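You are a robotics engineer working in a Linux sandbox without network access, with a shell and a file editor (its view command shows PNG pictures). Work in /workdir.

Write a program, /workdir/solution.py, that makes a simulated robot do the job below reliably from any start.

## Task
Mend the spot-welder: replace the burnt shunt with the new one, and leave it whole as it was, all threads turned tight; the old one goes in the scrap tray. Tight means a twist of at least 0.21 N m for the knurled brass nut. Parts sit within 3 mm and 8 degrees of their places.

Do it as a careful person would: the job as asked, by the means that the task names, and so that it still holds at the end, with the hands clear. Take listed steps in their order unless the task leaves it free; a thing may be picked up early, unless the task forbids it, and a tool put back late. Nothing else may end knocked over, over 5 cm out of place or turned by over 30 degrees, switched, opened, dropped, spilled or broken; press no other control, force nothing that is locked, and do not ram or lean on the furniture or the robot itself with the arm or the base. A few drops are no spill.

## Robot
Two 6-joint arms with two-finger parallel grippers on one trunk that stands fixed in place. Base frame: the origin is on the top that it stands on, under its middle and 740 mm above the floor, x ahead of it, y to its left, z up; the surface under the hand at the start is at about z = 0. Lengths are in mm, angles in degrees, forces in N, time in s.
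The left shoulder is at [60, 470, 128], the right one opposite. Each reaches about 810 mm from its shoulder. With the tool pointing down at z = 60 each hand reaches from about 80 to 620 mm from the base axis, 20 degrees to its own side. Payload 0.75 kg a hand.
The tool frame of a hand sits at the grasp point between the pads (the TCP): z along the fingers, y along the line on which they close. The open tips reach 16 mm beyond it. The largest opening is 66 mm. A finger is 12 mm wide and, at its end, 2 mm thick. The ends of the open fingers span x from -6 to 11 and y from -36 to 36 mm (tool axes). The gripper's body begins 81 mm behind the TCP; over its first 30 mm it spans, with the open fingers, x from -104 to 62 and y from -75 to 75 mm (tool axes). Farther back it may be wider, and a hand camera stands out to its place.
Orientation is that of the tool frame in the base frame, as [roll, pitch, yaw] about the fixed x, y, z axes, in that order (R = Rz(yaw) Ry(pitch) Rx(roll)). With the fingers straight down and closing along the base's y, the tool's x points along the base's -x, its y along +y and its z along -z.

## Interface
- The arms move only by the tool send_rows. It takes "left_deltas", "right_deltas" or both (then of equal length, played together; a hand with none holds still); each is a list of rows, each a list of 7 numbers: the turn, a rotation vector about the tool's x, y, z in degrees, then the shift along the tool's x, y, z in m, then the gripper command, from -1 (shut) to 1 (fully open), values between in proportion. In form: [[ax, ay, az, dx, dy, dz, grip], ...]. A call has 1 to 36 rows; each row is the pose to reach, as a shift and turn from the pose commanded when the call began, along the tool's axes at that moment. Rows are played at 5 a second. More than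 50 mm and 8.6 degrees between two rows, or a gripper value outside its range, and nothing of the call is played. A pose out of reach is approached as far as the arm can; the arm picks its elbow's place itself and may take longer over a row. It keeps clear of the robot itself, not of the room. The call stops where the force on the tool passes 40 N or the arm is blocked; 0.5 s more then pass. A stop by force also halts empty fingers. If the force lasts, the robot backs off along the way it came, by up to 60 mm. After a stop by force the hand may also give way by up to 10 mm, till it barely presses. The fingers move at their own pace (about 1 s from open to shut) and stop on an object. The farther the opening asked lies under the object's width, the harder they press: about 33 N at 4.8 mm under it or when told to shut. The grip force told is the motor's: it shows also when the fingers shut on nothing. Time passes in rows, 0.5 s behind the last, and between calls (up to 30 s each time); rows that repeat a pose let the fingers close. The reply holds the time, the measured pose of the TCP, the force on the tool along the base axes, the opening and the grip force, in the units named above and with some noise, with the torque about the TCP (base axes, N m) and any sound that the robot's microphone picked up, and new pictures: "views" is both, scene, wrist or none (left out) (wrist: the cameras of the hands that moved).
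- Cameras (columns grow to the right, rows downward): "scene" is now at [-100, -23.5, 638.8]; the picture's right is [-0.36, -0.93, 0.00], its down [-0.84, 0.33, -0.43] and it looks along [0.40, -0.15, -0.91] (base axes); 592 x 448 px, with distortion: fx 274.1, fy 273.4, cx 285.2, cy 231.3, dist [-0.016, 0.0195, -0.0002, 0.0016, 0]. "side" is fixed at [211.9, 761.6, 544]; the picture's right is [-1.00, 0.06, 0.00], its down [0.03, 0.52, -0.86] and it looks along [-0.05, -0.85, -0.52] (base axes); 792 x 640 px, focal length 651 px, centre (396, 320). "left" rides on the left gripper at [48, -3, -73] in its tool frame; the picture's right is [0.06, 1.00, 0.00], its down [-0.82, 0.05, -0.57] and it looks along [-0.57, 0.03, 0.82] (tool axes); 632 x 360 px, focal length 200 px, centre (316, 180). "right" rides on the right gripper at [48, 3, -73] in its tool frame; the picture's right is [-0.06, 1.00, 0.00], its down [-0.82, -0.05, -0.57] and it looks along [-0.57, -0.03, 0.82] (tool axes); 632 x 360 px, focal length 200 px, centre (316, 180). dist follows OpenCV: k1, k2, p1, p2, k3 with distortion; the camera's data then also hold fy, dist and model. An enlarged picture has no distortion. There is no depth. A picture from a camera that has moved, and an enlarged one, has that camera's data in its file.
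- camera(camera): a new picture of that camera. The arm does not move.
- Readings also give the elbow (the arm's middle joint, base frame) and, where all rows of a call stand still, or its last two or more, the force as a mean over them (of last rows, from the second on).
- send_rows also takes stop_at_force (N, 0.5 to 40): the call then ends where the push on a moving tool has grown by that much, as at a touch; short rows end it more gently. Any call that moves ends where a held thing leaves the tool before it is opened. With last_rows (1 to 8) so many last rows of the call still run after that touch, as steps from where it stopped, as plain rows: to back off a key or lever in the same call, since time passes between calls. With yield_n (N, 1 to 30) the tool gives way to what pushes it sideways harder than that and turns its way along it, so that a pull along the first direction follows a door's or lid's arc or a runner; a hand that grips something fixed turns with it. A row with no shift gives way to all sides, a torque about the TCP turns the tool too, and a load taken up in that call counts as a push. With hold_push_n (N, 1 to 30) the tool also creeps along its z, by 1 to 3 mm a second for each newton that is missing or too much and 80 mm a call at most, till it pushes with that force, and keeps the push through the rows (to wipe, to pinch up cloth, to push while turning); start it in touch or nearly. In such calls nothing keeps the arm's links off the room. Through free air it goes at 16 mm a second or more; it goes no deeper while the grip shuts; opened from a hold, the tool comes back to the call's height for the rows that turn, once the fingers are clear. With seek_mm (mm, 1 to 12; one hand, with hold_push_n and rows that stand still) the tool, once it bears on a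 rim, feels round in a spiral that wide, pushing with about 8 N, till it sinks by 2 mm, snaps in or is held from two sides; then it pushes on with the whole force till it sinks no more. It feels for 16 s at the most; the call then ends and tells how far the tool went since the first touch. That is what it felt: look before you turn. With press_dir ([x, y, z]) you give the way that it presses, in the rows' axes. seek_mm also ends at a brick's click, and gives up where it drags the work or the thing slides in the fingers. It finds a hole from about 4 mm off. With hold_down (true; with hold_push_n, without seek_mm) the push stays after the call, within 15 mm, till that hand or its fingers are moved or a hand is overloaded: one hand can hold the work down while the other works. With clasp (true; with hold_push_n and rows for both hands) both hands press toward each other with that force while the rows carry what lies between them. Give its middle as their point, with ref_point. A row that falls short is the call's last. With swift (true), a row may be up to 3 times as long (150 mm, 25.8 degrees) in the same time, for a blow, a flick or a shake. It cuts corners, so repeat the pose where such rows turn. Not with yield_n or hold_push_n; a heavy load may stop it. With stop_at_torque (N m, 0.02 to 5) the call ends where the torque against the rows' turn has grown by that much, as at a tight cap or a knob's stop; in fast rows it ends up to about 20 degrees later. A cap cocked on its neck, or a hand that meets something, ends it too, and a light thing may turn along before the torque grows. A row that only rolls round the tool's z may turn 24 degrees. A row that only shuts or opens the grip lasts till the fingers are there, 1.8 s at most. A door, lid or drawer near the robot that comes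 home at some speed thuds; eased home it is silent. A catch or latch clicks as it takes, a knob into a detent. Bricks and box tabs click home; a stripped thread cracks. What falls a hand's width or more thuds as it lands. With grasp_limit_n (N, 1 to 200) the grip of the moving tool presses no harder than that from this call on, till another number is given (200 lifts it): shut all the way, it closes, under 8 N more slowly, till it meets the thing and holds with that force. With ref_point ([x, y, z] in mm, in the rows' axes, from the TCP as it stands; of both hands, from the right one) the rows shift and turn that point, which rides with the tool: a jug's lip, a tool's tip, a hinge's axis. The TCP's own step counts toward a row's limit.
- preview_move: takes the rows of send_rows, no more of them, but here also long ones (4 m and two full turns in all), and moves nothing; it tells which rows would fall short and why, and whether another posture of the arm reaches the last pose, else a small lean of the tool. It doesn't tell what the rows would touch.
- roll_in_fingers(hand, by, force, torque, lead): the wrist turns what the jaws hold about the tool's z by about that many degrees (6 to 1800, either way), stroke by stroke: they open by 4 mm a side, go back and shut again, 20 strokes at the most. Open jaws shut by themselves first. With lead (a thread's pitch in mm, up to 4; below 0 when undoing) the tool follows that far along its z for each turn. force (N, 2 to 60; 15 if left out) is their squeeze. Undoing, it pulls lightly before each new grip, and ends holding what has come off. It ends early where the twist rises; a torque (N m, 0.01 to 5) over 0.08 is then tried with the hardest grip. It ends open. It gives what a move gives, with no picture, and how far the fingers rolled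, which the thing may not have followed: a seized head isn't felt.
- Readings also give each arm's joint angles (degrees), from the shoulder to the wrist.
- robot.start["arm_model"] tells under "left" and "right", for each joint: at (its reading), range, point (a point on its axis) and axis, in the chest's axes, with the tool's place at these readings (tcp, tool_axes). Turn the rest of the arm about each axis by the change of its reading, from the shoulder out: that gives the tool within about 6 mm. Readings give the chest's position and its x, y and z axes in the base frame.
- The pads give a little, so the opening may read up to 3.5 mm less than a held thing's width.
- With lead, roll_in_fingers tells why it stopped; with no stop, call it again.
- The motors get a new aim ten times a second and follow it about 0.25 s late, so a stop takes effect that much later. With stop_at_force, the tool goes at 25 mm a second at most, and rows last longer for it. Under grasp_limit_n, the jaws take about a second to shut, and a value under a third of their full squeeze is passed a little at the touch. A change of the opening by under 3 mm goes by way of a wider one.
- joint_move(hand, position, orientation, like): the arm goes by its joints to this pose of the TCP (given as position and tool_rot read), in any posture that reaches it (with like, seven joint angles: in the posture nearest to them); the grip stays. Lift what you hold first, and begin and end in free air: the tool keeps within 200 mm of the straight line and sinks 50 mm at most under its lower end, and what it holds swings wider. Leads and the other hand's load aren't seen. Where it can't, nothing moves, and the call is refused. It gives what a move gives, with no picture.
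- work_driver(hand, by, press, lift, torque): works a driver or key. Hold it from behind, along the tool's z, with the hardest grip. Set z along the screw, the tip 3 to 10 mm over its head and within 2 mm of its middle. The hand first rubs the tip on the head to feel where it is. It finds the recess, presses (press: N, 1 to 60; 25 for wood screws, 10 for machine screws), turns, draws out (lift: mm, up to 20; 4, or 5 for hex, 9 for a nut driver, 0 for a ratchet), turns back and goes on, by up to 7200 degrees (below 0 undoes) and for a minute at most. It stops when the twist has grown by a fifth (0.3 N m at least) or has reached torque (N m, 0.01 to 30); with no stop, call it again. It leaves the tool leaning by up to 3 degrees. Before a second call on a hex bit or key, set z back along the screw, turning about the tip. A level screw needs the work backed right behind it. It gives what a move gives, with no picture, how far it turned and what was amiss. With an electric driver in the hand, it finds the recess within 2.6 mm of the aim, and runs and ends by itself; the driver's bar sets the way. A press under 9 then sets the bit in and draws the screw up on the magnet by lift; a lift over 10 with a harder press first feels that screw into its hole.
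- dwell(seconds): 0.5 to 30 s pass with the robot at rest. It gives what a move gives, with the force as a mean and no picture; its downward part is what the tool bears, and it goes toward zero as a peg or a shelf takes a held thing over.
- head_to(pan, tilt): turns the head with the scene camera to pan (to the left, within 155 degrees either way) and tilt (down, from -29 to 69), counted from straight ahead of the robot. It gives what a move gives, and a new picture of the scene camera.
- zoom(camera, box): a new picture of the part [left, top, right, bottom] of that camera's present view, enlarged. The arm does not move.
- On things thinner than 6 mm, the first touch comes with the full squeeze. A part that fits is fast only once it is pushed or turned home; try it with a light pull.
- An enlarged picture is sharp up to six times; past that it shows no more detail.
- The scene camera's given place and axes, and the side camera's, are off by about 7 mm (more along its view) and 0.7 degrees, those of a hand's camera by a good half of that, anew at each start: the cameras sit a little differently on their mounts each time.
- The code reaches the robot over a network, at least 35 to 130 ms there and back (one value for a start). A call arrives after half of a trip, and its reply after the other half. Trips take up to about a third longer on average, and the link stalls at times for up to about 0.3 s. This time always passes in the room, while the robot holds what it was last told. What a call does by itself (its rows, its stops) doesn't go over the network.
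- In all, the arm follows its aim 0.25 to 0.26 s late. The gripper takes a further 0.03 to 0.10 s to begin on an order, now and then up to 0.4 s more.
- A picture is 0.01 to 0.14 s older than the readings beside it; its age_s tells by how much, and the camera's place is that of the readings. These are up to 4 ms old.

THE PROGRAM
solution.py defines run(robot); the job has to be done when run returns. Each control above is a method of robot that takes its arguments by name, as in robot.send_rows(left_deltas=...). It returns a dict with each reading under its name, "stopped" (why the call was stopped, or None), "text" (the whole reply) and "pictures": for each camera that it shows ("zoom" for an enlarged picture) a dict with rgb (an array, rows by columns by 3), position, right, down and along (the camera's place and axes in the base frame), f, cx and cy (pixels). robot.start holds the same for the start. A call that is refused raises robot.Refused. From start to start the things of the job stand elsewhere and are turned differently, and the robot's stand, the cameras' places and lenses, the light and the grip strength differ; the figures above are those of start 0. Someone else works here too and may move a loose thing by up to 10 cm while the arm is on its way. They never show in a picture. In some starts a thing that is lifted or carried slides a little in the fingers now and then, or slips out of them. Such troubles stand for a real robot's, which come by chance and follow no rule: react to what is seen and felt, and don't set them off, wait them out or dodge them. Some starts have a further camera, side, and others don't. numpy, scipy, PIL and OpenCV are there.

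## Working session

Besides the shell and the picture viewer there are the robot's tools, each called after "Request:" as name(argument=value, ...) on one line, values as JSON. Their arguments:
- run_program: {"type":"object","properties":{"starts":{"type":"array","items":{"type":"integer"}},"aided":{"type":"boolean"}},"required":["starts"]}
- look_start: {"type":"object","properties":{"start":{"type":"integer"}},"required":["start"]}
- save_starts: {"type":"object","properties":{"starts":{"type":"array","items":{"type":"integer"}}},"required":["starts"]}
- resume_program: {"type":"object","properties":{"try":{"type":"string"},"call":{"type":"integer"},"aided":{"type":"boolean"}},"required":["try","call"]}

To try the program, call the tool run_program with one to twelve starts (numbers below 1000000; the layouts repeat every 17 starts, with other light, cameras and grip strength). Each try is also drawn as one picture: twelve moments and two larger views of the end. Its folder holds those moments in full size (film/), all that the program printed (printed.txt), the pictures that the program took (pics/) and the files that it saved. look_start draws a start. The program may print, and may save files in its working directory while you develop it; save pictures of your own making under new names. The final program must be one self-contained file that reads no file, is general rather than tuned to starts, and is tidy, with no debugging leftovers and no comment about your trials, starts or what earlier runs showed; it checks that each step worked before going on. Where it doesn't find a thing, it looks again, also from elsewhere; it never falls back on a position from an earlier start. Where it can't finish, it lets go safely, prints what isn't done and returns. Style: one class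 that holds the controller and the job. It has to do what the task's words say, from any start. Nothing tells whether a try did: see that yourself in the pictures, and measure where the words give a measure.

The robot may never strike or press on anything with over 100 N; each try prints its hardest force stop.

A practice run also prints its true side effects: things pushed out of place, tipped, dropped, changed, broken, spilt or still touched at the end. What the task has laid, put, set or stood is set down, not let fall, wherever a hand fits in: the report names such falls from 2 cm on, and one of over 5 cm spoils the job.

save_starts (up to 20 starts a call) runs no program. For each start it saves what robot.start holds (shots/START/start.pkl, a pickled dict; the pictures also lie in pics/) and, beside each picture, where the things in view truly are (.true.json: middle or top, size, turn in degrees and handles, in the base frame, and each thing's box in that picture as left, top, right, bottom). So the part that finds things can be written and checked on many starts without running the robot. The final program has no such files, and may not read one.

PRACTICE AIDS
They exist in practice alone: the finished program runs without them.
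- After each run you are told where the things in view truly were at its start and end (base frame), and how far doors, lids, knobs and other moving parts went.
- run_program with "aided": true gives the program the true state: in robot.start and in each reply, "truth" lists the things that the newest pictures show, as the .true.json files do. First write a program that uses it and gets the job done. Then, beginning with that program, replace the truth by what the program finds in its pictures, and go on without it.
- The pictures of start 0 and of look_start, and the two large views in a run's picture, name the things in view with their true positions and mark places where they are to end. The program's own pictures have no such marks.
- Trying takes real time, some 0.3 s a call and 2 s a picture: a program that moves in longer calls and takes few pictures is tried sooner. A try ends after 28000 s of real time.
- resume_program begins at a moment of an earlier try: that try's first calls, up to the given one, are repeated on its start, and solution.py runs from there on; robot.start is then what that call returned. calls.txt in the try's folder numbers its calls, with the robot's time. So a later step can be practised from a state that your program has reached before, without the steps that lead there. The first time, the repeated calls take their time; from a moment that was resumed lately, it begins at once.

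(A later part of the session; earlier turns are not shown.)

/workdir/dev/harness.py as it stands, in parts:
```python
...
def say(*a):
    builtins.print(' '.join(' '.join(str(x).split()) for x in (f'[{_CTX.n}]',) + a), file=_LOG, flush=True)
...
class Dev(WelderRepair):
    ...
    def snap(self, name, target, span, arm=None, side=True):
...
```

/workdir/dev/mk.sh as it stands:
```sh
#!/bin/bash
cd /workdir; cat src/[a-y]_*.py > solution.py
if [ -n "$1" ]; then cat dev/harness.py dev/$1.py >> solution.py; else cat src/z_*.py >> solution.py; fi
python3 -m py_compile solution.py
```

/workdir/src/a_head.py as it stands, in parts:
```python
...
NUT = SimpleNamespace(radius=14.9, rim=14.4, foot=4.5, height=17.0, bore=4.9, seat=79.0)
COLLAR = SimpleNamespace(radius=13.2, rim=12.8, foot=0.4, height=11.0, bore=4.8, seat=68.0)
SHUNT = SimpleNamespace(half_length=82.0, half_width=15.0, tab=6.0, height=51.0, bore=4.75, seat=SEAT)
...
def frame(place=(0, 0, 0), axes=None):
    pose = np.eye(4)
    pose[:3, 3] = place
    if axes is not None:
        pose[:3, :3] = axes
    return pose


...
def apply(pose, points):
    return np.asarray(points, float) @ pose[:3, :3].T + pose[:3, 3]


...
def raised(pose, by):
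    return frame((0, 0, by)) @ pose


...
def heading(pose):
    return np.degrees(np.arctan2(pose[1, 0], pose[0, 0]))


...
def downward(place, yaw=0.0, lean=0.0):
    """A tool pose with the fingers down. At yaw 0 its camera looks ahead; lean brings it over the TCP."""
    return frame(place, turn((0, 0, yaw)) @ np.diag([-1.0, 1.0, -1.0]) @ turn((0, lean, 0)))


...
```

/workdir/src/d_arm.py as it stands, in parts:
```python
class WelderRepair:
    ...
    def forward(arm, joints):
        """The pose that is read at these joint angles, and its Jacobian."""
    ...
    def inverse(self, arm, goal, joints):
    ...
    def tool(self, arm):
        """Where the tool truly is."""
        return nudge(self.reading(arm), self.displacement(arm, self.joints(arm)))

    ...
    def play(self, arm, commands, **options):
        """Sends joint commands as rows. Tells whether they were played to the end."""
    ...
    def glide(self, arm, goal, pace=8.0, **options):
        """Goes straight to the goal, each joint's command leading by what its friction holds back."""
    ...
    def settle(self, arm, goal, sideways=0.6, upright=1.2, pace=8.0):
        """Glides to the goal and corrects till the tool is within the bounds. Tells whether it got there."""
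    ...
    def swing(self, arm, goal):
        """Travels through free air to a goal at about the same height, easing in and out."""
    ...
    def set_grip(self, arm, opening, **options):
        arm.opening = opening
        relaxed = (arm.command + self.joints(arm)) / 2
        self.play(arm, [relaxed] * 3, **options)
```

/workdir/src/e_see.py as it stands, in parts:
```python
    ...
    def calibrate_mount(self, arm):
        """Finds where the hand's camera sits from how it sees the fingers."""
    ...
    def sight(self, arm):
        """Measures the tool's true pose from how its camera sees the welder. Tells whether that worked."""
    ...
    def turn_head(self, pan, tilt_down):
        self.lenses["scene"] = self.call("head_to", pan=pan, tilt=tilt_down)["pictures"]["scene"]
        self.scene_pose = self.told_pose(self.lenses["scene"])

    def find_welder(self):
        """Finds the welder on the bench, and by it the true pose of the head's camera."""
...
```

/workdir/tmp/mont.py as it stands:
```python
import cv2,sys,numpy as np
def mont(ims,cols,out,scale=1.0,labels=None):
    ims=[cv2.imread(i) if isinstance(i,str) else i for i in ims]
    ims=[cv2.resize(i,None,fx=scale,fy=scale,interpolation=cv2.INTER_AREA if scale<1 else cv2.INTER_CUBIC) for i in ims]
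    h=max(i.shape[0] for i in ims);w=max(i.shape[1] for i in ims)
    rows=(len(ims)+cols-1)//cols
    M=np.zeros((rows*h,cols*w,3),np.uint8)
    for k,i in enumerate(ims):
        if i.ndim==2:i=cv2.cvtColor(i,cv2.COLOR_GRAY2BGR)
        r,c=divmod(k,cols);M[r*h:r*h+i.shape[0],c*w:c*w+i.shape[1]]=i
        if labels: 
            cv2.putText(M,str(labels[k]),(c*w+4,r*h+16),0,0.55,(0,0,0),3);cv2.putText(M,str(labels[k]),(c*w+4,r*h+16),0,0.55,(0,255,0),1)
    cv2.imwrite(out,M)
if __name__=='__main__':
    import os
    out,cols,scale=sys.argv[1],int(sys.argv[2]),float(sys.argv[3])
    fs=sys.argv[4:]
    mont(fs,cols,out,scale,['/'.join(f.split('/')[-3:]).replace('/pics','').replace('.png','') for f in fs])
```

```bash
cd /workdir && cat src/e_see.py dev/harness.py dev/exp1.py
```

```text
    # ------------------------------------------------------------ seeing

    @staticmethod
    def told_pose(data):
        axes = np.c_[data["right"], data["down"], data["along"]]
        return frame(data["position"], Rotation.from_matrix(axes).as_matrix())

    def picture(self, arm=None, target=None, span=0.0):
        """A picture from a hand's camera or, with no arm, from the head's; enlarged to span mm round a target."""
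        name = arm.name if arm else "scene"
        lens = self.lenses[name]
        pose = self.tool(arm) @ arm.mount if arm else self.scene_pose
        size = np.array(lens["rgb"].shape[1::-1], float)
        middle, half = size / 2, size / 2
        if target is not None:
            x, y, depth = apply(inv(pose), target)
            half = half * np.clip(span * lens["f"] / max(depth, 1.0) / size[1], 1 / 8, 1)
            middle = np.clip((lens["cx"], lens["cy"]) + lens["f"] * np.array([x, y]) / max(depth, 1.0), half, size - half)
        data = self.call("zoom", camera=name, box=np.r_[middle - half, middle + half].tolist())["pictures"]["zoom"]
        picture = SimpleNamespace(image=np.asarray(data["rgb"], np.float32), pose=pose, focal=data["f"],
                                  centre=np.array([data["cx"], data["cy"]]) - 0.5,
                                  clear=np.ones(data["rgb"].shape[:2], np.uint8))
        if arm:
            self.mask_fingers(arm, picture)
        return picture

    def mask_fingers(self, arm, picture):
        lower = [(-3, -0.7, 17), (9, -0.7, 17), (-3, 3, 17), (9, 3, 17), (-17, 2.5, -22), (23, 2.5, -22),
                 (-11, 21, -22), (17, 21, -22)]
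        upper = lower[4:] + [(x, y, z) for x in (-28, 34) for y in (4, 30) for z in (-42, -65)]
        for side, piece in itertools.product((-1, 1), (lower, upper)):
            points = (np.array(piece) + (0, self.width(arm) / 2, 0)) * (1, side, 1)
            pixels = project(picture, apply(inv(arm.mount), points))
            cv2.fillConvexPoly(picture.clear, cv2.convexHull(pixels.astype(np.int32)), 0)

    def calibrate_mount(self, arm):
        """Finds where the hand's camera sits from how it sees the fingers."""
        tool = self.tool(arm)
        picture = self.picture(arm, apply(tool, (0, 0, 8)), 62)
        picture.clear[:] = 1
        picture.pose = np.eye(4)

        def outline(eye):
            return fingers_outline(self.width(arm), eye)

        guess, _ = search(picture, [inv(arm.mount)], outline, grid((10, 1), (10, 1), (27, 3)), 5)
        guess, _ = search(picture, [guess], outline, grid((1.5, 0.3), (1.5, 0.3), (4, 1)), 2)
        found = fit([picture], guess, outline, [0.35] * 3 + [5] * 3, (5, 3, 2))
        if found.share > 0.6:
            arm.mount = inv(found.pose)
        return found.share > 0.6

    def blockers(self, but=None):
        """Boxes round the parts whose places are known."""
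        boxes = []
        for part in self.parts:
            if part is not but and part.pose is not None:
                pose = self.tool(part.holder) @ part.in_hand if part.holder else part.pose
                if part.shape is SHUNT:
                    boxes += [(pose, (-16, -83, 0), (16, 83, 5.5)), (pose, (-16, -30, 0), (16, 30, 51))]
                else:
                    reach = part.shape.radius
                    boxes.append((pose, (-reach, -reach, 0.5), (reach, reach, part.shape.height - 0.5)))
        return boxes

    def sight(self, arm):
        """Measures the tool's true pose from how its camera sees the welder. Tells whether that worked."""
        picture, blockers = self.picture(arm), self.blockers()
        starts, reaches = [self.welder], (8, 5, 3, 3)
        if len(arm.sightings) < 2:
            swings = [nudge(picture.pose, np.r_[0, 0, yaw, 0, 0, 0]) @ inv(picture.pose) for yaw in range(-8, 9, 2)]
            shifts = grid((36, 4), (36, 4), (10, 10))
            starts.append(search(picture, [each @ self.welder for each in swings], welder_outline, shifts, 5)[0])
            reaches = (20, 14, 10) + reaches
        found = max((fit([picture], start, welder_outline, [4] * 3 + [20] * 3, reaches, blockers) for start in starts),
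                    key=lambda each: each.count)
        if found.share < 0.55 or found.count < 60:
            return False
        tool = self.welder @ inv(found.pose) @ picture.pose @ inv(arm.mount)
        carry = np.eye(6)
        carry[3:, :3] = np.radians(np.cross(np.eye(3), tool[:3, 3] - self.welder[:3, 3])).T
        self.learn(arm, tool, 2 * carry @ found.spread @ carry.T)
        return True

    def turn_head(self, pan, tilt_down):
        self.lenses["scene"] = self.call("head_to", pan=pan, tilt=tilt_down)["pictures"]["scene"]
        self.scene_pose = self.told_pose(self.lenses["scene"])

    def find_welder(self):
        """Finds the welder on the bench, and by it the true pose of the head's camera."""
        for pan, tilt_down in ((0, 62), (20, 55), (-20, 55)):
            self.turn_head(pan, tilt_down)
            whole = self.picture()
            starts = [level(turn((0, 0, pan)) @ (260, 0, 0), pan + yaw) for yaw in range(-24, 25, 4)]
            guess, _ = search(whole, starts, welder_outline, grid((170, 8), (220, 8), (0, 1)), 3)
            found = fit([whole], guess, welder_outline, [1, 1, 3, 15, 15, 12], (6, 4, 3))
            close = [self.picture(None, apply(found.pose, (40, y, 40)), 240) for y in (-125, 110)]
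            found = fit(close, found.pose, welder_outline, [1, 1, 3, 15, 15, 12], (8, 5, 3, 3))
            if found.share > 0.5:
                middle = apply(found.pose, (0, 0, 0))
                self.welder = level((middle[0], middle[1], 0), heading(found.pose))
                self.scene_pose = self.welder @ inv(found.pose) @ self.scene_pose
                return
        raise RuntimeError("the welder is not to be seen")



# ======================= dev harness
import pickle, time, builtins
np.set_printoptions(precision=2, suppress=True, linewidth=220)
_LOG = open('out.txt', 'w')
_CTX = SimpleNamespace(n=0, k=0, fits=[], save=True)
def say(*a):
    builtins.print(' '.join(' '.join(str(x).split()) for x in (f'[{_CTX.n}]',) + a), file=_LOG, flush=True)
_fit = fit
def fit(pictures, pose, outline, doubt, reaches, blockers=(), prior=None):
    import sys
    r = _fit(pictures, pose, outline, doubt, reaches, blockers, prior)
    f = sys._getframe(1); who = f.f_code.co_name
    if who.startswith('<'): who = f.f_back.f_code.co_name
    _CTX.k += 1
    say('   fit', _CTX.k, who, 'share %.2f' % r.share, r.count, 'moved', offset(r.pose, pose if prior is None else prior), 'sd', np.sqrt(np.diag(r.spread)))
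    for i, p in enumerate(pictures):
        im = np.ascontiguousarray(p.image[..., ::-1].astype(np.uint8))
        rows = seen_edges(p, r.pose, outline, blockers); Q = apply(inv(p.pose) @ r.pose, rows[:, :3])
        for a in project(p, Q[in_view(p, Q)]): cv2.circle(im, tuple((a * 16).astype(int)), 14, (0, 255, 0), -1, cv2.LINE_AA, 4)
        cv2.imwrite('fit%03d_%d_n%d_%s.jpg' % (_CTX.k, i, _CTX.n, who), im)
    return r
class Dev(WelderRepair):
    truth = None
    def call(self, control, **k):
        r = super().call(control, **k); _CTX.n += 1
        if r.get('truth'): self.truth = r['truth']
        if control not in ('zoom', 'head_to', 'camera'):
            h = k.get('hand') or ('left' if 'left_deltas' in k else 'right'); s = self.state
            import sys
            f = sys._getframe(1); names = []
            while f and len(names) < 3: names.append(f.f_code.co_name); f = f.f_back
            T = self.tool(getattr(self, h)); T = T if self.welder is None else inv(self.welder) @ T
            known = ('time_s', 'left_', 'right_', 'chest', 'head pan', 'left joints', 'right joints')
            extra = [l for l in r['text'].split('\n') if not l.startswith(known)]
            say(h[0].upper(), '<'.join(n for n in names if n != 'play'), {a: b for a, b in k.items() if 'deltas' not in a and a != 'hand'} or '', 't', s['time_s'], T[:3, 3].round(1), 'z', np.degrees(T[:2, 2]).round(1), 'F', s[h + '_ft_force'], 'Tz', s[h + '_torque'][2], 'w', s[h + '_gripper_width'], s[h + '_finger_force'], 'q6', s[h + '_joint angles'][6], r['stopped'] or '', *extra)
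        return r
    def picture(self, arm=None, target=None, span=0.0):
        p = super().picture(arm, target, span)
        d = dict(vars(p)); d['image'] = cv2.imencode('.png', p.image.astype(np.uint8))[1]; d['clear'] = np.packbits(p.clear)
        d.update(n=_CTX.n, arm=arm.name if arm else None, welder=self.welder, mount=arm.mount if arm else None, width=self.width(arm) if arm else None, truth=self.truth, target=target, blockers=self.blockers(),
                 parts=[(q.name, None if q.pose is None else (self.tool(q.holder) @ q.in_hand if q.holder else q.pose), bool(q.holder)) for q in self.parts])
        with open('pics.pkl', 'ab') as f: pickle.dump(d, f)
        return p
    def snap(self, name, target, span, arm=None, side=True):
        p = self.picture(arm, target, span); ims = [p.image[..., ::-1].astype(np.uint8)]
        if side and 'side' in self.lenses:
            l = self.lenses['side']; x, y, d = apply(inv(self.told_pose(l)), target); u = np.array([l['cx'], l['cy']]) + l['f'] * np.array([x, y]) / d
            hh = np.array([1.24, 1]) * span * l['f'] / d / 2
            try: ims.append(self.call('zoom', camera='side', box=np.r_[u - hh, u + hh].tolist())['pictures']['zoom']['rgb'][..., ::-1])
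            except self.robot.Refused: pass
        cv2.imwrite('snap%03d_%s.jpg' % (_CTX.n, name), np.hstack([cv2.resize(i, (i.shape[1] * 360 // i.shape[0], 360), interpolation=cv2.INTER_AREA) for i in ims]))
        self.tell()
    def tell(self):
        for o in self.truth or []:
            if 'centre' in o and any(w in o['name'] for w in ('nut', 'collar', 'shunt')):
                key = (o['name'], *o['centre'], o['yaw'], o['tilt'])
                if key not in _CTX.fits: _CTX.fits.append(key); say('      truth', o['name'], o['centre'], 'yaw', o['yaw'], 'tilt', o['tilt'], o['foot_top_z'])
def run(robot):
    d = Dev(robot); d.find_welder(); W = d.welder; say('welder', W[:3,3], heading(W))
    mk = lambda n, s, y: SimpleNamespace(name=n, shape=s, pose=W @ frame((0, y, s.seat)), holder=None)
    d.parts = [mk('burnt', SHUNT, 0), mk('nutL', NUT, 65), mk('nutR', NUT, -65), mk('colL', COLLAR, 65), mk('colR', COLLAR, -65)]
    d.swing(d.right, W @ downward((-60, -250, 220)))
    a = d.left
    d.swing(a, W @ downward((-110, 180, 200)))
    say(d.calibrate_mount(a), a.mount[:3,3])
    for p, yaw in (((-30, 120, 200), 0), ((0, 65, 165), -35), ((0, 65, 150), 0)):
        d.swing(a, W @ downward(p, yaw)); d.sight(a)
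    nut = d.parts[1]
    d.settle(a, W @ downward((0, 65, 122)), 1.5, 3); d.set_grip(a, 46); d.sight(a)
    p = d.picture(a, apply(nut.pose, (0, 0, 10)), 50)
    f = fit([p], nut.pose, lambda e: ring_outline(NUT, e), [.2,.2,.1,2,2,.5], (10, 6, 3, 3))
    d.settle(a, W @ downward((0, 65, 100))); d.sight(a)
    d.snap('pre', apply(nut.pose, (0, 0, 10)), 60, a)
    d.set_grip(a, 0); d.sight(a)
    d.snap('grip', apply(nut.pose, (0, 0, 10)), 60, a)
    for by in (-360, -720, -1800, -1800, -1800):
        r = d.call('roll_in_fingers', hand='left', by=by, force=30, lead=-1.25)
        d.snap('roll', apply(nut.pose, (0, 0, 15)), 60, a); d.sight(a)
        if d.width(a) < 32: break
    a.command = d.joints(a)
    if d.width(a) < 32:
        a.opening = 0
        d.glide(a, raised(d.tool(a), 25), 4); d.snap('up', apply(d.tool(a), (0, 0, 10)), 70, a)
        d.glide(a, raised(d.tool(a), -20), 4)
```

```bash
cd /workdir && cat runs/008_start4/out.txt | cut -c1-420; ls runs/008_start4; cat runs/008_start4/printed.txt | head -40
```

```text
[2] fit 1 find_welder share 0.69 506 moved [ 0.03 -0.26 -0.51 0.37 4.57 -0.43] sd [0.28 0.43 0.19 0.58 0.29 0.99]
[4] fit 2 find_welder share 0.65 574 moved [ 0. 0.27 0.25 -0.79 0.29 0.66] sd [0.06 0.09 0.04 0.12 0.06 0.2 ]
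[4] welder [163.58 44.86 0. ] -0.25258894622930667
[5] R swing<run  t 9.6 [ -57.1 -249.6 215.5] z [ 0.7 -0.8] F [1.8, 4.4, 3.8] Tz 0.05 w 66.1 0.1 q6 81.1 
[6] L swing<run  t 15.1 [-107. 179.4 197. ] z [1.2 0.7] F [1.5, -5.0, 2.1] Tz -0.04 w 66.1 0.1 q6 91.7 
[7] fit 3 calibrate_mount share 0.93 99 moved [-0.07 -0.41 -0.11 -0.06 -0.03 0.24] sd [0.2 0.21 0.05 0.07 0.05 0.12]
[7] True [ 52.23 -3.07 -81.59]
[8] L swing<run  t 17.8 [-31.2 123.8 195.6] z [1.1 1.1] F [-1.8, 5.0, -1.6] Tz 0.06 w 66.1 0.1 q6 76.8 
[9] fit 4 sight share 0.81 348 moved [ 0.12 -0.38 2.48 2.67 -1.43 -1.3 ] sd [0.1 0.2 0.05 0.15 0.19 0.4 ]
[9] fit 5 sight share 0.81 347 moved [ 0.13 -0.38 0.48 2.54 -0.46 -1.29] sd [0.1 0.2 0.05 0.15 0.19 0.4 ]
[10] L swing<run  t 21.2 [ -1.6 68.7 161.4] z [0.8 0.7] F [-3.1, 5.6, -1.4] Tz 0.04 w 66.1 0.0 q6 42.6 
[11] fit 6 sight share 0.75 296 moved [ 0.08 0.55 0.09 0.01 -0.89 0.57] sd [0.13 0.18 0.1 0.15 0.17 0.27]
[11] fit 7 sight share 0.75 296 moved [ 0.08 0.55 0.09 0.01 -0.89 0.57] sd [0.13 0.18 0.1 0.15 0.17 0.27]
[12] L swing<run  t 24.7 [ -0.2 64.8 150.1] z [1. 0.3] F [0.0, 1.4, 1.0] Tz -0.06 w 66.1 0.1 q6 76.8 
[13] fit 8 sight share 0.76 269 moved [-0.2 0.31 0.13 0.71 0.51 -0.36] sd [0.09 0.13 0.04 0.1 0.22 0.26]
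[14] L glide<settle  t 26.4 [ 3.5 66.1 118.7] z [0.7 0.8] F [-0.1, -1.6, 3.1] Tz -0.04 w 66.1 0.1 q6 76.8 
[15] L glide<settle  t 27.2 [ -1.3 65.4 118.2] z [-0.2 0.5] F [2.2, -5.4, 0.6] Tz 0.05 w 66.1 0.1 q6 76.8 
[16] L glide<settle  t 28.1 [ -1. 64.3 122.8] z [ 0.1 -0.5] F [-0.3, -2.6, -1.7] Tz 0.11 w 66.1 0.0 q6 76.5 
[17] L set_grip<run  t 29.3 [ -0.9 64.2 123. ] z [ 0.1 -0.6] F [0.3, -1.0, -0.7] Tz 0.04 w 46.0 0.0 q6 76.4 
[18] fit 9 sight share 0.79 231 moved [-0.11 0.22 0.07 0.05 0.11 -0.32] sd [0.11 0.11 0.04 0.09 0.24 0.26]
[19] fit 10 run share 0.60 76 moved [ 0.02 -0.07 0. -0.04 -0.16 0.62] sd [0.19 0.18 0.1 0.1 0.06 0.19]
[20] L glide<settle  t 30.9 [ 0.4 65.4 98.9] z [-0. 0.3] F [-0.3, -0.5, 1.9] Tz 0.01 w 46.0 0.0 q6 76.2 
[21] fit 11 sight share 0.80 198 moved [0.04 0.02 0.08 0.42 0.09 0.32] sd [0.25 0.14 0.04 0.09 0.27 0.33]
[23] truth new shunt [318.0, 439.0, 26.0] yaw 50.0 tilt 0 [0.0, 51.0]
[23] truth pressure collar [163.0, 105.0, 74.0] yaw -90.0 tilt 0 [68.0, 79.0]
[23] truth pressure collar [163.0, -25.0, 74.0] yaw -90.0 tilt 0 [68.0, 79.0]
[23] truth knurled brass nut [163.0, 105.0, 88.0] yaw -90.0 tilt 0 [79.0, 96.0]
[23] truth knurled brass nut [163.0, -25.0, 88.0] yaw -90.0 tilt 0 [79.0, 96.0]
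[23] truth burnt shunt [163.0, 40.0, 88.0] yaw -90.0 tilt 0 [62.0, 113.0]
[24] L set_grip<run  t 32.7 [ 0.7 64.5 98.2] z [0.1 0.2] F [-0.4, -1.1, 2.5] Tz 0.04 w 28.9 33.0 q6 76.2 
[25] fit 12 sight share 0.83 194 moved [ 0.29 0.11 0.1 -0.01 0.03 -0.2 ] sd [0.16 0.12 0.04 0.09 0.22 0.31]
[28] L run<<module><_run_code {'by': -360, 'force': 30, 'lead': -1.25} t 105.4 [ 0. 63.1 92.6] z [-0.5 0.1] F [0.3, 1.8, 0.3] Tz 0.01 w 66.1 0.0 q6 175.2  fingers rolled: -262.0 strokes: 4
[30] truth knurled brass nut [163.0, 105.0, 88.0] yaw 170.0 tilt 0 [80.0, 97.0]
[31] fit 13 sight share 0.64 131 moved [ 0.41 0.63 -0.04 -1.67 0.06 0.45] sd [0.2 0.16 0.14 0.28 0.48 0.46]
[32] L run<<module><_run_code {'by': -720, 'force': 30, 'lead': -1.25} t 170.0 [ 1.5 64.2 101.5] z [-0.8 -0.6] F [-0.1, -1.9, 1.2] Tz -0.06 w 66.1 0.1 q6 175.4  fingers rolled: -21.0 strokes: 3
[34] truth knurled brass nut [163.0, 105.0, 88.0] yaw -169.0 tilt 0 [80.0, 97.0]
[35] fit 14 sight share 0.66 143 moved [ 0.2 0.1 -0.09 -0.24 -0.38 0.16] sd [0.21 0.16 0.12 0.24 0.46 0.47]
[36] L run<<module><_run_code {'by': -1800, 'force': 30, 'lead': -1.25} t 235.3 [ 1.2 65.2 90. ] z [-1.2 0.1] F [1.0, 0.0, 1.9] Tz -0.06 w 65.7 0.1 q6 175.4  fingers rolled: -3.0 strokes: 3
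[38] truth knurled brass nut [163.0, 105.0, 88.0] yaw -167.0 tilt 0 [80.0, 97.0]
[39] fit 15 sight share 0.65 126 moved [ 0.15 0.14 -0.04 -0.42 -0.3 -0.09] sd [0.21 0.21 0.12 0.25 0.59 0.58]
[40] L run<<module><_run_code {'by': -1800, 'force': 30, 'lead': -1.25} t 308.2 [ 0.8 64.2 96. ] z [-1.4 0.3] F [0.5, -1.1, 1.2] Tz -0.03 w 66.1 0.1 q6 152.7  fingers rolled: -65.0 strokes: 3
[42] truth pressure collar [162.0, 105.0, 74.0] yaw -87.0 tilt 0 [68.0, 79.0]
[42] truth knurled brass nut [163.0, 105.0, 89.0] yaw -103.0 tilt 0 [80.0, 97.0]
[43] fit 16 sight share 0.68 157 moved [ 0.13 -0.03 0.02 0.18 -0.25 0.25] sd [0.14 0.15 0.12 0.2 0.24 0.29]
[44] L run<<module><_run_code {'by': -1800, 'force': 30, 'lead': -1.25} t 378.2 [ 1.2 63.2 86.7] z [-2.5 1.3] F [0.2, 0.9, 0.4] Tz -0.04 w 66.1 0.1 q6 175.1  fingers rolled: -241.0 strokes: 4
[46] truth pressure collar [163.0, 105.0, 74.0] yaw -87.0 tilt 0 [68.0, 79.0]
[46] truth knurled brass nut [163.0, 105.0, 90.0] yaw 138.0 tilt 0 [81.0, 98.0]
[47] fit 17 sight share 0.66 121 moved [ 0.09 0.3 0.22 0.45 -0.33 -0.26] sd [0.21 0.26 0.2 0.31 0.57 0.6 ]
calls.txt
film
film.png
fit001_0_n2_find_welder.jpg
fit002_0_n4_find_welder.jpg
fit002_1_n4_find_welder.jpg
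fit003_0_n7_calibrate_mount.jpg
fit004_0_n9_sight.jpg
fit005_0_n9_sight.jpg
fit006_0_n11_sight.jpg
fit007_0_n11_sight.jpg
fit008_0_n13_sight.jpg
fit009_0_n18_sight.jpg
fit010_0_n19_run.jpg
fit011_0_n21_sight.jpg
fit012_0_n25_sight.jpg
fit013_0_n31_sight.jpg
fit014_0_n35_sight.jpg
fit015_0_n39_sight.jpg
fit016_0_n43_sight.jpg
fit017_0_n47_sight.jpg
out.txt
pics
pics.pkl
printed.txt
snap023_pre.jpg
snap027_grip.jpg
snap030_roll.jpg
snap034_roll.jpg
snap038_roll.jpg
snap042_roll.jpg
snap046_roll.jpg
solution.py
```

View /workdir/start0/pics/000_side.png

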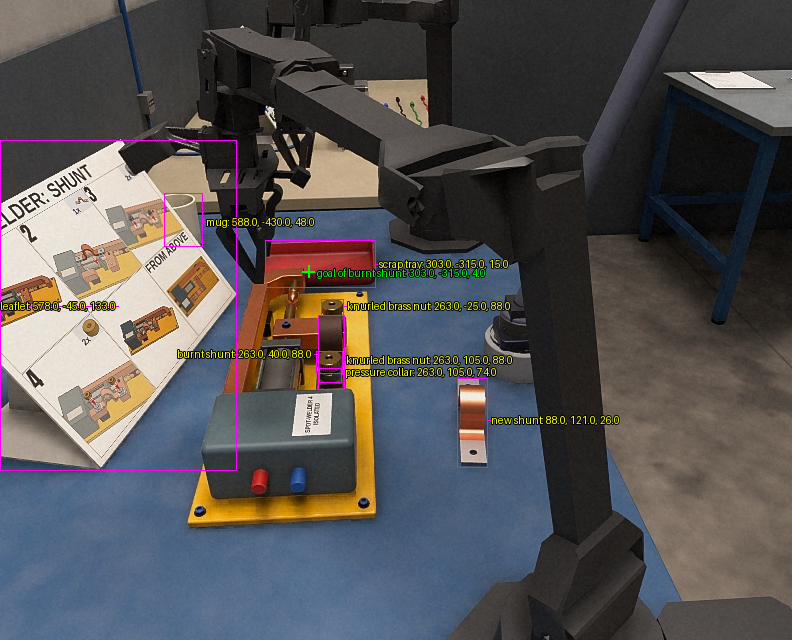

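View /workdir/start0/pics/000_scene.png

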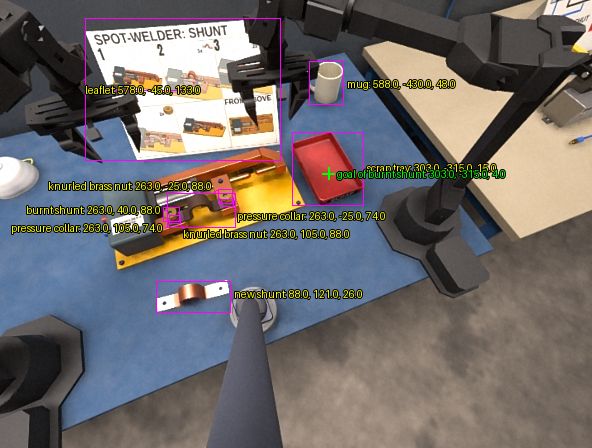

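```bash
cd /workdir && cat >> src/d_arm.py <<'EOF'

    def urge(self, arm, rise, roll=0.0, pace=20.0, **options):
        """Raises the command and rolls it clockwise about the tool's axis, whether the hand can follow or not."""
        start = arm.command
        pose, jacobian = self.forward(arm, start)
        end = self.inverse(arm, raised(pose, rise), start)
        end[5] += roll * np.sign(jacobian[:3, 5] @ pose[:3, 2])
        count = int(np.ceil(max(abs(roll) / pace, abs(rise) / 4, 1)))
        return self.play(arm, [start + (end - start) * (k + 1) / count for k in range(count)], **options)

EOF
cat > dev/exp2.py <<'EOF'
def run(robot):
    d = Dev(robot); d.find_welder(); W = d.welder; say('welder', W[:3,3], heading(W))
    mk = lambda n, s, y: SimpleNamespace(name=n, shape=s, pose=W @ frame((0, y, s.seat)), holder=None)
    d.parts = [mk('burnt', SHUNT, 0), mk('nutL', NUT, 65), mk('nutR', NUT, -65), mk('colL', COLLAR, 65), mk('colR', COLLAR, -65)]
    d.swing(d.right, W @ downward((-60, -250, 220)))
    a = d.left
    d.swing(a, W @ downward((-110, 180, 200)))
    say(d.calibrate_mount(a), a.mount[:3,3])
    for p, yaw in (((-30, 120, 200), 0), ((0, 65, 165), -35), ((0, 65, 150), 0)):
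        d.swing(a, W @ downward(p, yaw)); d.sight(a)
    nut = d.parts[1]
    d.settle(a, W @ downward((0, 65, 122)), 1.5, 3); d.set_grip(a, 40); d.sight(a)
    z = 99
    for k in range(16):
        try: d.urge(a, 0, a.command[5] + 162)
        except robot.Refused as e: say(e); raise
        over = lambda z: downward(apply(W, (0, 65, z)), heading(d.tool(a)) + 180)
        d.settle(a, over(z), 1.0, 1.5)
        d.set_grip(a, 0)
        z0 = d.tool(a)[2, 3]
        try: d.urge(a, 4, -324)
        except robot.Refused as e:
            say(e); d.urge(a, 4); d.urge(a, 0, -324)
        z1 = d.tool(a)[2, 3]
        d.urge(a, 10)
        z2 = d.tool(a)[2, 3]
        say('stroke', k, 'rise', z1 - z0, z2 - z1)
        d.snap('roll', apply(nut.pose, (0, 0, 15)), 60, a, side=False)
        if z2 - z1 > 4: break
        d.urge(a, -11)
        d.set_grip(a, 40)
        z += 1.25 * 0.9
    d.glide(a, raised(d.tool(a), 25), 4); d.snap('up', apply(d.tool(a), (0, 0, 10)), 70, a)
    d.glide(a, raised(d.tool(a), 35), 4); d.snap('up', apply(d.tool(a), (0, 0, 10)), 70, a)
    d.snap('stud', apply(W, (0, 65, 85)), 50, a)
    d.snap('stud', apply(W, (0, 65, 85)), 50, None)
EOF
dev/mk.sh exp2
```

```text
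(no output)
```

Request:
run_program(starts=[4], aided=true)

```text
start 4: the program ran to its end; ended at 129 s after 81 calls; force stops 0; side effects: gun nut0 is still touched; picture: runs/009_start4/film.png
truly, at the start (base frame, mm): new shunt middle [318.0, 439.0, 26.0], turned 50.0 degrees; pressure collar middle [163.0, 105.0, 74.0], turned -90.0 degrees; pressure collar middle [163.0, -25.0, 74.0], turned -90.0 degrees; knurled brass nut middle [163.0, 105.0, 88.0], turned -90.0 degrees; knurled brass nut middle [163.0, -25.0, 88.0], turned -90.0 degrees; burnt shunt middle [163.0, 40.0, 88.0], turned -90.0 degrees; scrap tray top [203.0, -315.0, 4.0], turned -90.0 degrees; mug middle [488.0, -430.0, 48.0], turned 50.0 degrees; dust mask middle [488.0, 510.0, 32.0], turned -70.0 degrees; scrap tray middle [203.0, -315.0, 15.0], turned -90.0 degrees; leaflet middle [470.0, -4.0, 133.0], turned -83.0 degrees
truly, at the end (base frame, mm): new shunt middle [318.0, 439.0, 26.0], turned 50.0 degrees; pressure collar middle [163.0, 105.0, 74.0], turned -90.0 degrees; pressure collar middle [163.0, -25.0, 74.0], turned -90.0 degrees; knurled brass nut middle [161.0, 109.0, 162.0], turned 34.0 degrees; knurled brass nut middle [163.0, -25.0, 88.0], turned -90.0 degrees; burnt shunt middle [163.0, 40.0, 88.0], turned -90.0 degrees; scrap tray top [203.0, -315.0, 4.0], turned -90.0 degrees; scrap tray middle [203.0, -315.0, 15.0], turned -90.0 degrees; leaflet middle [470.0, -4.0, 133.0], turned -83.0 degrees
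```

```bash
cd /workdir && tail -n +21 runs/009_start4/out.txt | cut -c1-220; python3 tmp/mont.py tmp/m.png 2 0.8 $(ls runs/009_start4/snap*.jpg | tail -4)
```

```text
[19] fit 9 sight share 0.81 228 moved [-0.09 0.15 0.15 0.3 -0.08 -0.04] sd [0.11 0.11 0.04 0.09 0.23 0.26]
[20] L urge<run  t 33.4 [ -0.2 64.2 123.6] z [ 0.1 -0.3] F [-1.4, 1.5, -0.7] Tz 0.0 w 39.9 0.0 q6 -161.2 
[21] L glide<settle  t 34.8 [-0.2 63.4 99.4] z [ 0.1 -0.1] F [0.0, -1.4, 3.0] Tz -0.09 w 39.9 0.0 q6 -161.7 
[22] L glide<settle  t 35.6 [ 0.5 65.2 97.9] z [-0.2 0.1] F [0.7, -5.3, -0.7] Tz -0.09 w 39.9 0.0 q6 -161.6 
[23] L set_grip<run  t 36.8 [ 0.1 65. 97.5] z [-0.2 -0. ] F [-0.4, -1.6, 0.2] Tz -0.12 w 28.9 33.4 q6 -161.4 
[24] L urge<run  t 41.0 [-0.2 64.5 98.7] z [-0.2 -0. ] F [0.2, -4.9, -9.5] Tz -0.08 w 28.9 33.1 q6 162.3 
[25] L urge<run  t 42.2 [ -0.4 65.6 100.4] z [-0.3 0.6] F [1.8, -5.1, -21.1] Tz 0.04 w 29.3 33.2 q6 162.8 
[25] stroke 0 rise 1.1608626796360397 1.699582919506227
[26] truth new shunt [318.0, 439.0, 26.0] yaw 50.0 tilt 0 [0.0, 51.0]
[26] truth pressure collar [163.0, 105.0, 74.0] yaw -90.0 tilt 0 [68.0, 79.0]
[26] truth pressure collar [163.0, -25.0, 74.0] yaw -90.0 tilt 0 [68.0, 79.0]
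[26] truth knurled brass nut [163.0, 105.0, 89.0] yaw -126.0 tilt 0 [80.0, 97.0]
[26] truth knurled brass nut [163.0, -25.0, 88.0] yaw -90.0 tilt 0 [79.0, 96.0]
[26] truth burnt shunt [163.0, 40.0, 88.0] yaw -90.0 tilt 0 [62.0, 113.0]
[27] L urge<run  t 43.5 [ -0.2 65.8 100.7] z [-0.3 0.6] F [1.7, -3.5, 0.2] Tz -0.07 w 28.9 32.9 q6 162.8 
[28] L set_grip<run  t 44.7 [ -0.1 65.3 100.7] z [-0.2 0.5] F [0.5, -1.4, 1.1] Tz -0.01 w 39.9 0.2 q6 162.8 
[29] L urge<run  t 48.8 [ 0.3 65.5 100.6] z [-0.3 0.3] F [0.4, -2.3, 0.6] Tz 0.08 w 39.9 0.2 q6 -161.2 
[30] L set_grip<run  t 50.0 [ -0.1 65.5 100.6] z [-0.3 0.3] F [-0.2, 1.2, 0.5] Tz -0.06 w 28.5 33.5 q6 -161.6 
[31] L urge<run  t 54.1 [ -0.1 64.9 101.8] z [-0.3 0.4] F [0.3, -0.2, -6.4] Tz -0.1 w 28.5 33.2 q6 162.1 
[32] L urge<run  t 55.3 [ -0.3 65.6 102.8] z [-0.4 0.8] F [1.6, -2.9, -22.2] Tz -0.03 w 28.5 33.2 q6 162.5 
[32] stroke 1 rise 1.1607123577047815 0.9996759337504386
[33] truth knurled brass nut [163.0, 105.0, 90.0] yaw -167.0 tilt 0 [81.0, 98.0]
[34] L urge<run  t 56.9 [ -0.2 65.7 102.8] z [-0.4 0.8] F [1.1, -4.6, 2.7] Tz 0.01 w 28.1 32.8 q6 162.5 
[35] L set_grip<run  t 58.1 [ -0. 64.9 102.7] z [-0.3 0.6] F [0.8, -3.3, 0.2] Tz 0.03 w 40.3 0.1 q6 162.5 
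[36] L urge<run  t 62.3 [ 0.3 65.5 102.4] z [-0.2 0.6] F [1.8, -3.8, -0.3] Tz 0.1 w 40.3 0.2 q6 -161.0 
[37] L set_grip<run  t 63.5 [ -0.2 65.5 102.5] z [-0.5 0.6] F [0.6, -2.1, 3.7] Tz -0.04 w 28.5 32.5 q6 -161.6 
[38] L urge<run  t 67.5 [ -0.2 65.2 103.7] z [-0.5 0.7] F [-1.0, -0.7, -7.5] Tz -0.1 w 28.5 32.9 q6 161.9 
[39] L urge<run  t 68.7 [ -0.3 65.8 104.5] z [-0.5 1.1] F [1.6, -1.8, -22.6] Tz -0.07 w 28.5 33.3 q6 162.4 
[39] stroke 2 rise 1.161813485968409 0.8020671736249625
[40] truth knurled brass nut [163.0, 105.0, 91.0] yaw 160.0 tilt 0 [82.0, 99.0]
[41] L urge<run  t 70.1 [ -0.3 65.8 104.4] z [-0.5 1.1] F [1.7, -3.3, 0.5] Tz -0.07 w 28.1 33.2 q6 162.4 
[42] L set_grip<run  t 71.3 [ 0.1 65. 104.3] z [-0.4 0.9] F [0.7, -3.0, 0.5] Tz -0.02 w 40.3 0.1 q6 162.4 
[43] L urge<run  t 75.3 [ -0.4 65.9 104. ] z [-0.6 0.9] F [0.0, 0.5, -0.8] Tz 0.09 w 40.3 0.2 q6 -161.4 
[44] L glide<settle  t 76.2 [ 0.5 65.3 101.5] z [ 0. -0.1] F [2.5, -4.4, -0.8] Tz -0.04 w 40.3 0.0 q6 -161.3 
[45] L set_grip<run  t 77.5 [ 0.1 64.9 101.5] z [ 0.1 -0.2] F [1.1, -2.9, 2.1] Tz -0.01 w 28.9 32.6 q6 -161.3 
[46] L urge<run  t 81.5 [ -0.5 64. 102.9] z [-0. -0.1] F [0.5, -1.1, -7.3] Tz -0.11 w 28.5 32.7 q6 162.2 
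[47] L urge<run  t 82.7 [ -0.6 64.7 103.9] z [-0.1 0.3] F [3.3, -6.6, -20.9] Tz -0.11 w 28.1 32.7 q6 162.7 
[47] stroke 3 rise 1.3636179720106867 0.9992049483346079
[48] truth knurled brass nut [163.0, 105.0, 92.0] yaw 129.0 tilt 0 [84.0, 101.0]
[49] L urge<run  t 84.0 [ -0.5 64.7 104. ] z [-0. 0.3] F [1.4, -4.2, 1.4] Tz -0.08 w 28.1 33.3 q6 162.8 
[50] L set_grip<run  t 85.2 [ -0.4 64.1 104. ] z [-0. 0.1] F [1.0, -3.9, 0.9] Tz -0.03 w 40.3 0.0 q6 162.8 
[51] L urge<run  t 89.3 [ -0.5 65.1 103.7] z [-0.1 0.2] F [1.5, -3.1, -0.2] Tz 0.05 w 40.3 0.1 q6 -161.4 
[52] L set_grip<run  t 90.5 [ -0.4 65.2 103.7] z [-0.1 0.2] F [0.7, -1.2, -0.3] Tz -0.09 w 28.9 33.2 q6 -161.8 
[53] L urge<run  t 94.5 [ -0.2 64.6 105.1] z [-0.1 0.3] F [1.7, 0.0, -8.2] Tz -0.11 w 28.9 32.8 q6 161.4 
[54] L urge<run  t 95.7 [ -0.4 65.6 106.3] z [-0.2 0.9] F [2.7, -3.2, -19.3] Tz -0.08 w 28.5 32.8 q6 162.1 
[54] stroke 4 rise 1.3623669683485957 1.199355493362404
[55] truth knurled brass nut [163.0, 105.0, 93.0] yaw 98.0 tilt 0 [85.0, 102.0]
[56] L urge<run  t 97.1 [ -0.3 65.6 106.2] z [-0.2 0.8] F [1.3, -2.2, 3.4] Tz -0.06 w 28.5 32.8 q6 162.1 
[57] L set_grip<run  t 98.3 [ 0.1 64.7 106.2] z [-0.1 0.4] F [0.4, -1.2, -0.9] Tz -0.06 w 40.3 0.0 q6 162.1 
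[58] L urge<run  t 102.3 [ 0.1 65.9 105.9] z [-0.1 0.6] F [0.2, -1.4, 0.1] Tz 0.08 w 40.3 0.1 q6 -161.0 
[59] L set_grip<run  t 103.6 [ -0.1 65.4 105.9] z [-0.1 0.4] F [0.6, -1.8, -0.1] Tz 0.0 w 28.9 32.6 q6 -161.3 
[60] L urge<run  t 107.7 [ -0.4 65. 107.4] z [-0.2 0.5] F [0.9, -3.3, -7.5] Tz -0.13 w 28.9 33.2 q6 161.8 
[61] L urge<run  t 108.9 [ -0.3 66.1 109. ] z [-0.3 1.1] F [1.0, -2.3, -20.4] Tz -0.1 w 28.5 33.3 q6 162.3 
[61] stroke 5 rise 1.4609572860581608 1.5972409132687346
[62] truth knurled brass nut [163.0, 105.0, 94.0] yaw 69.0 tilt 0 [86.0, 103.0]
[63] L urge<run  t 110.3 [ -0.2 66.1 108.9] z [-0.3 1.1] F [1.4, -0.8, 2.0] Tz -0.05 w 28.5 33.1 q6 162.4 
[64] L set_grip<run  t 111.5 [ 0. 65.6 108.8] z [-0.2 1. ] F [0.8, -2.0, 0.1] Tz -0.01 w 40.3 0.1 q6 162.4 
[65] L urge<run  t 115.5 [ -0.1 65.6 108.6] z [-0.2 0.8] F [0.1, -2.5, 0.0] Tz 0.06 w 40.3 0.0 q6 -161.2 
[66] L glide<settle  t 116.4 [ 0.3 63.9 106.1] z [-0.1 0.1] F [2.4, -5.8, -0.8] Tz 0.01 w 40.3 0.0 q6 -161.8 
[67] L glide<settle  t 117.2 [ -0.2 65.7 104.5] z [-0.1 0.1] F [3.6, -6.8, 0.3] Tz -0.06 w 40.3 0.1 q6 -161.2 
[68] L set_grip<run  t 118.5 [ -0.4 65.7 104.3] z [-0.1 0. ] F [1.8, -3.7, 0.2] Tz -0.02 w 28.9 33.1 q6 -161.1 
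[69] L urge<run  t 122.5 [ -0.4 65.9 105.7] z [-0.1 0.2] F [1.3, -2.1, 0.5] Tz -0.06 w 28.9 32.9 q6 162.2 
[70] L urge<run  t 123.7 [ -1.6 68.7 112.5] z [-0.5 1. ] F [-1.1, -0.5, -4.8] Tz -0.06 w 28.9 32.7 q6 162.7 
[70] stroke 6 rise 1.359900890495581 6.886149765511746
[71] truth knurled brass nut [161.0, 109.0, 103.0] yaw 33.0 tilt 0 [94.0, 111.0]
[72] L glide<run  t 125.9 [ -1.6 68.4 137.2] z [-0.6 1. ] F [1.0, 0.6, -3.8] Tz -0.1 w 28.9 33.0 q6 162.8 
[74] truth knurled brass nut [161.0, 108.0, 127.0] yaw 34.0 tilt 0 [119.0, 136.0]
[75] L glide<run  t 128.6 [ -1.7 68.8 171.3] z [-0.5 1. ] F [1.4, 0.3, -4.9] Tz -0.02 w 28.9 33.0 q6 163.0 
[77] truth knurled brass nut [161.0, 109.0, 162.0] yaw 34.0 tilt 0 [153.0, 170.0]
```

View /workdir/tmp/m.png

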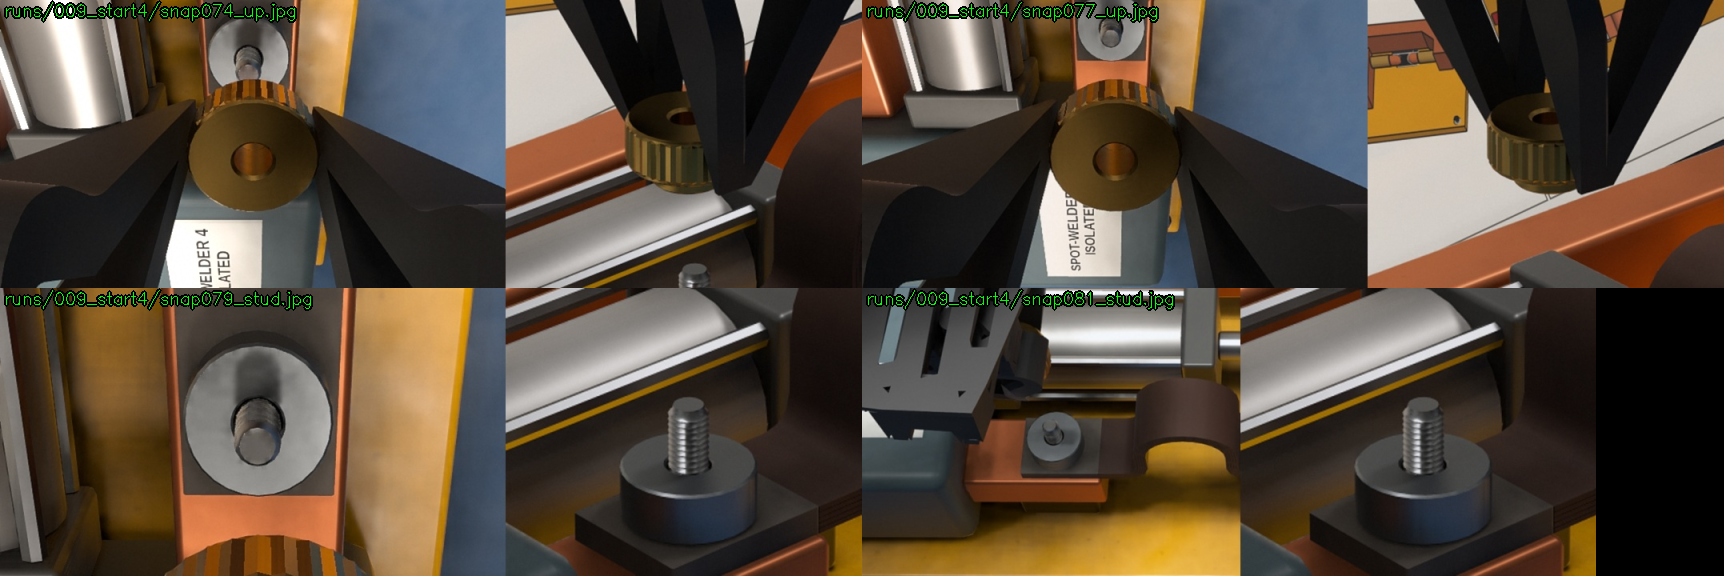

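```bash
cd /workdir && cat > dev/exp3.py <<'EOF'
def run(robot):
    d = Dev(robot); d.find_welder(); W = d.welder; say('welder', W[:3,3], heading(W))
    mk = lambda n, s, y: SimpleNamespace(name=n, shape=s, pose=W @ frame((0, y, s.seat)), holder=None)
    d.parts = [mk('burnt', SHUNT, 0), mk('nutL', NUT, 65), mk('nutR', NUT, -65), mk('colL', COLLAR, 65), mk('colR', COLLAR, -65)]
    d.swing(d.right, W @ downward((-60, -250, 220)))
    a = d.left
    d.swing(a, W @ downward((-110, 180, 200)))
    d.snap('burnt', apply(W, (0, 0, 85)), 130, None)
    d.snap('burnt', apply(W, (0, 20, 85)), 70, None)
    say(d.calibrate_mount(a), a.mount[:3,3])
    for p, yaw in (((-30, 120, 200), 0), ((0, 65, 165), -35), ((0, 65, 150), 0)):
        d.swing(a, W @ downward(p, yaw)); d.sight(a)
    for p, yaw, lean in (((-60, 0, 150), 0, 0), ((-60, 0, 140), 0, 15), ((-70, 0, 140), 0, -15), ((-120, 81, 140), 0, 0), ((-175, 81, 140), 0, 0), ((-175, 81, 100), 0, 0), ((-175, 100, 100), 70, 0)):
        try: d.swing(a, W @ downward(p, yaw, lean)); d.sight(a)
        except Exception as e: say(e)
        d.snap('burnt', apply(W, (0, 0, 85)), 110, a)
        d.snap('new', (88, 121, 20), 110, a)
    d.swing(a, W @ downward((-30, 120, 220)))
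    d.snap('new', (88, 121, 20), 140, None)
    d.swing(d.right, W @ downward((0, -100, 220)))
    for pan, t in ((-50, 55), (50, 55)):
        d.turn_head(pan, t)
        d.snap('all', None, 0, None, side=False)
EOF
dev/mk.sh exp3
```

```text
(no output)
```

Request:
run_program(starts=[0], aided=true)

```text
start 0: the program ran to its end; ended at 46 s after 67 calls; force stops 0; side effects: none; picture: runs/010_start0/film.png
truly, at the start (base frame, mm): new shunt middle [88.0, 121.0, 26.0], turned -96.0 degrees; pressure collar middle [263.0, 105.0, 74.0], turned -90.0 degrees; pressure collar middle [263.0, -25.0, 74.0], turned -90.0 degrees; knurled brass nut middle [263.0, 105.0, 88.0], turned -90.0 degrees; knurled brass nut middle [263.0, -25.0, 88.0], turned -90.0 degrees; burnt shunt middle [263.0, 40.0, 88.0], turned -90.0 degrees; scrap tray top [303.0, -315.0, 4.0], turned -90.0 degrees; scrap tray middle [303.0, -315.0, 15.0], turned -90.0 degrees; leaflet middle [578.0, -45.0, 133.0], turned -103.0 degrees; mug middle [588.0, -430.0, 48.0], turned 50.0 degrees
truly, at the end (base frame, mm): new shunt middle [88.0, 121.0, 26.0], turned -96.0 degrees; pressure collar middle [263.0, 105.0, 74.0], turned -90.0 degrees; pressure collar middle [263.0, -25.0, 74.0], turned -90.0 degrees; knurled brass nut middle [263.0, 105.0, 88.0], turned -90.0 degrees; knurled brass nut middle [263.0, -25.0, 88.0], turned -90.0 degrees; burnt shunt middle [263.0, 40.0, 88.0], turned -90.0 degrees; scrap tray top [303.0, -315.0, 4.0], turned -90.0 degrees; leaflet middle [578.0, -45.0, 133.0], turned -103.0 degrees; scrap tray middle [303.0, -315.0, 15.0], turned -90.0 degrees
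```

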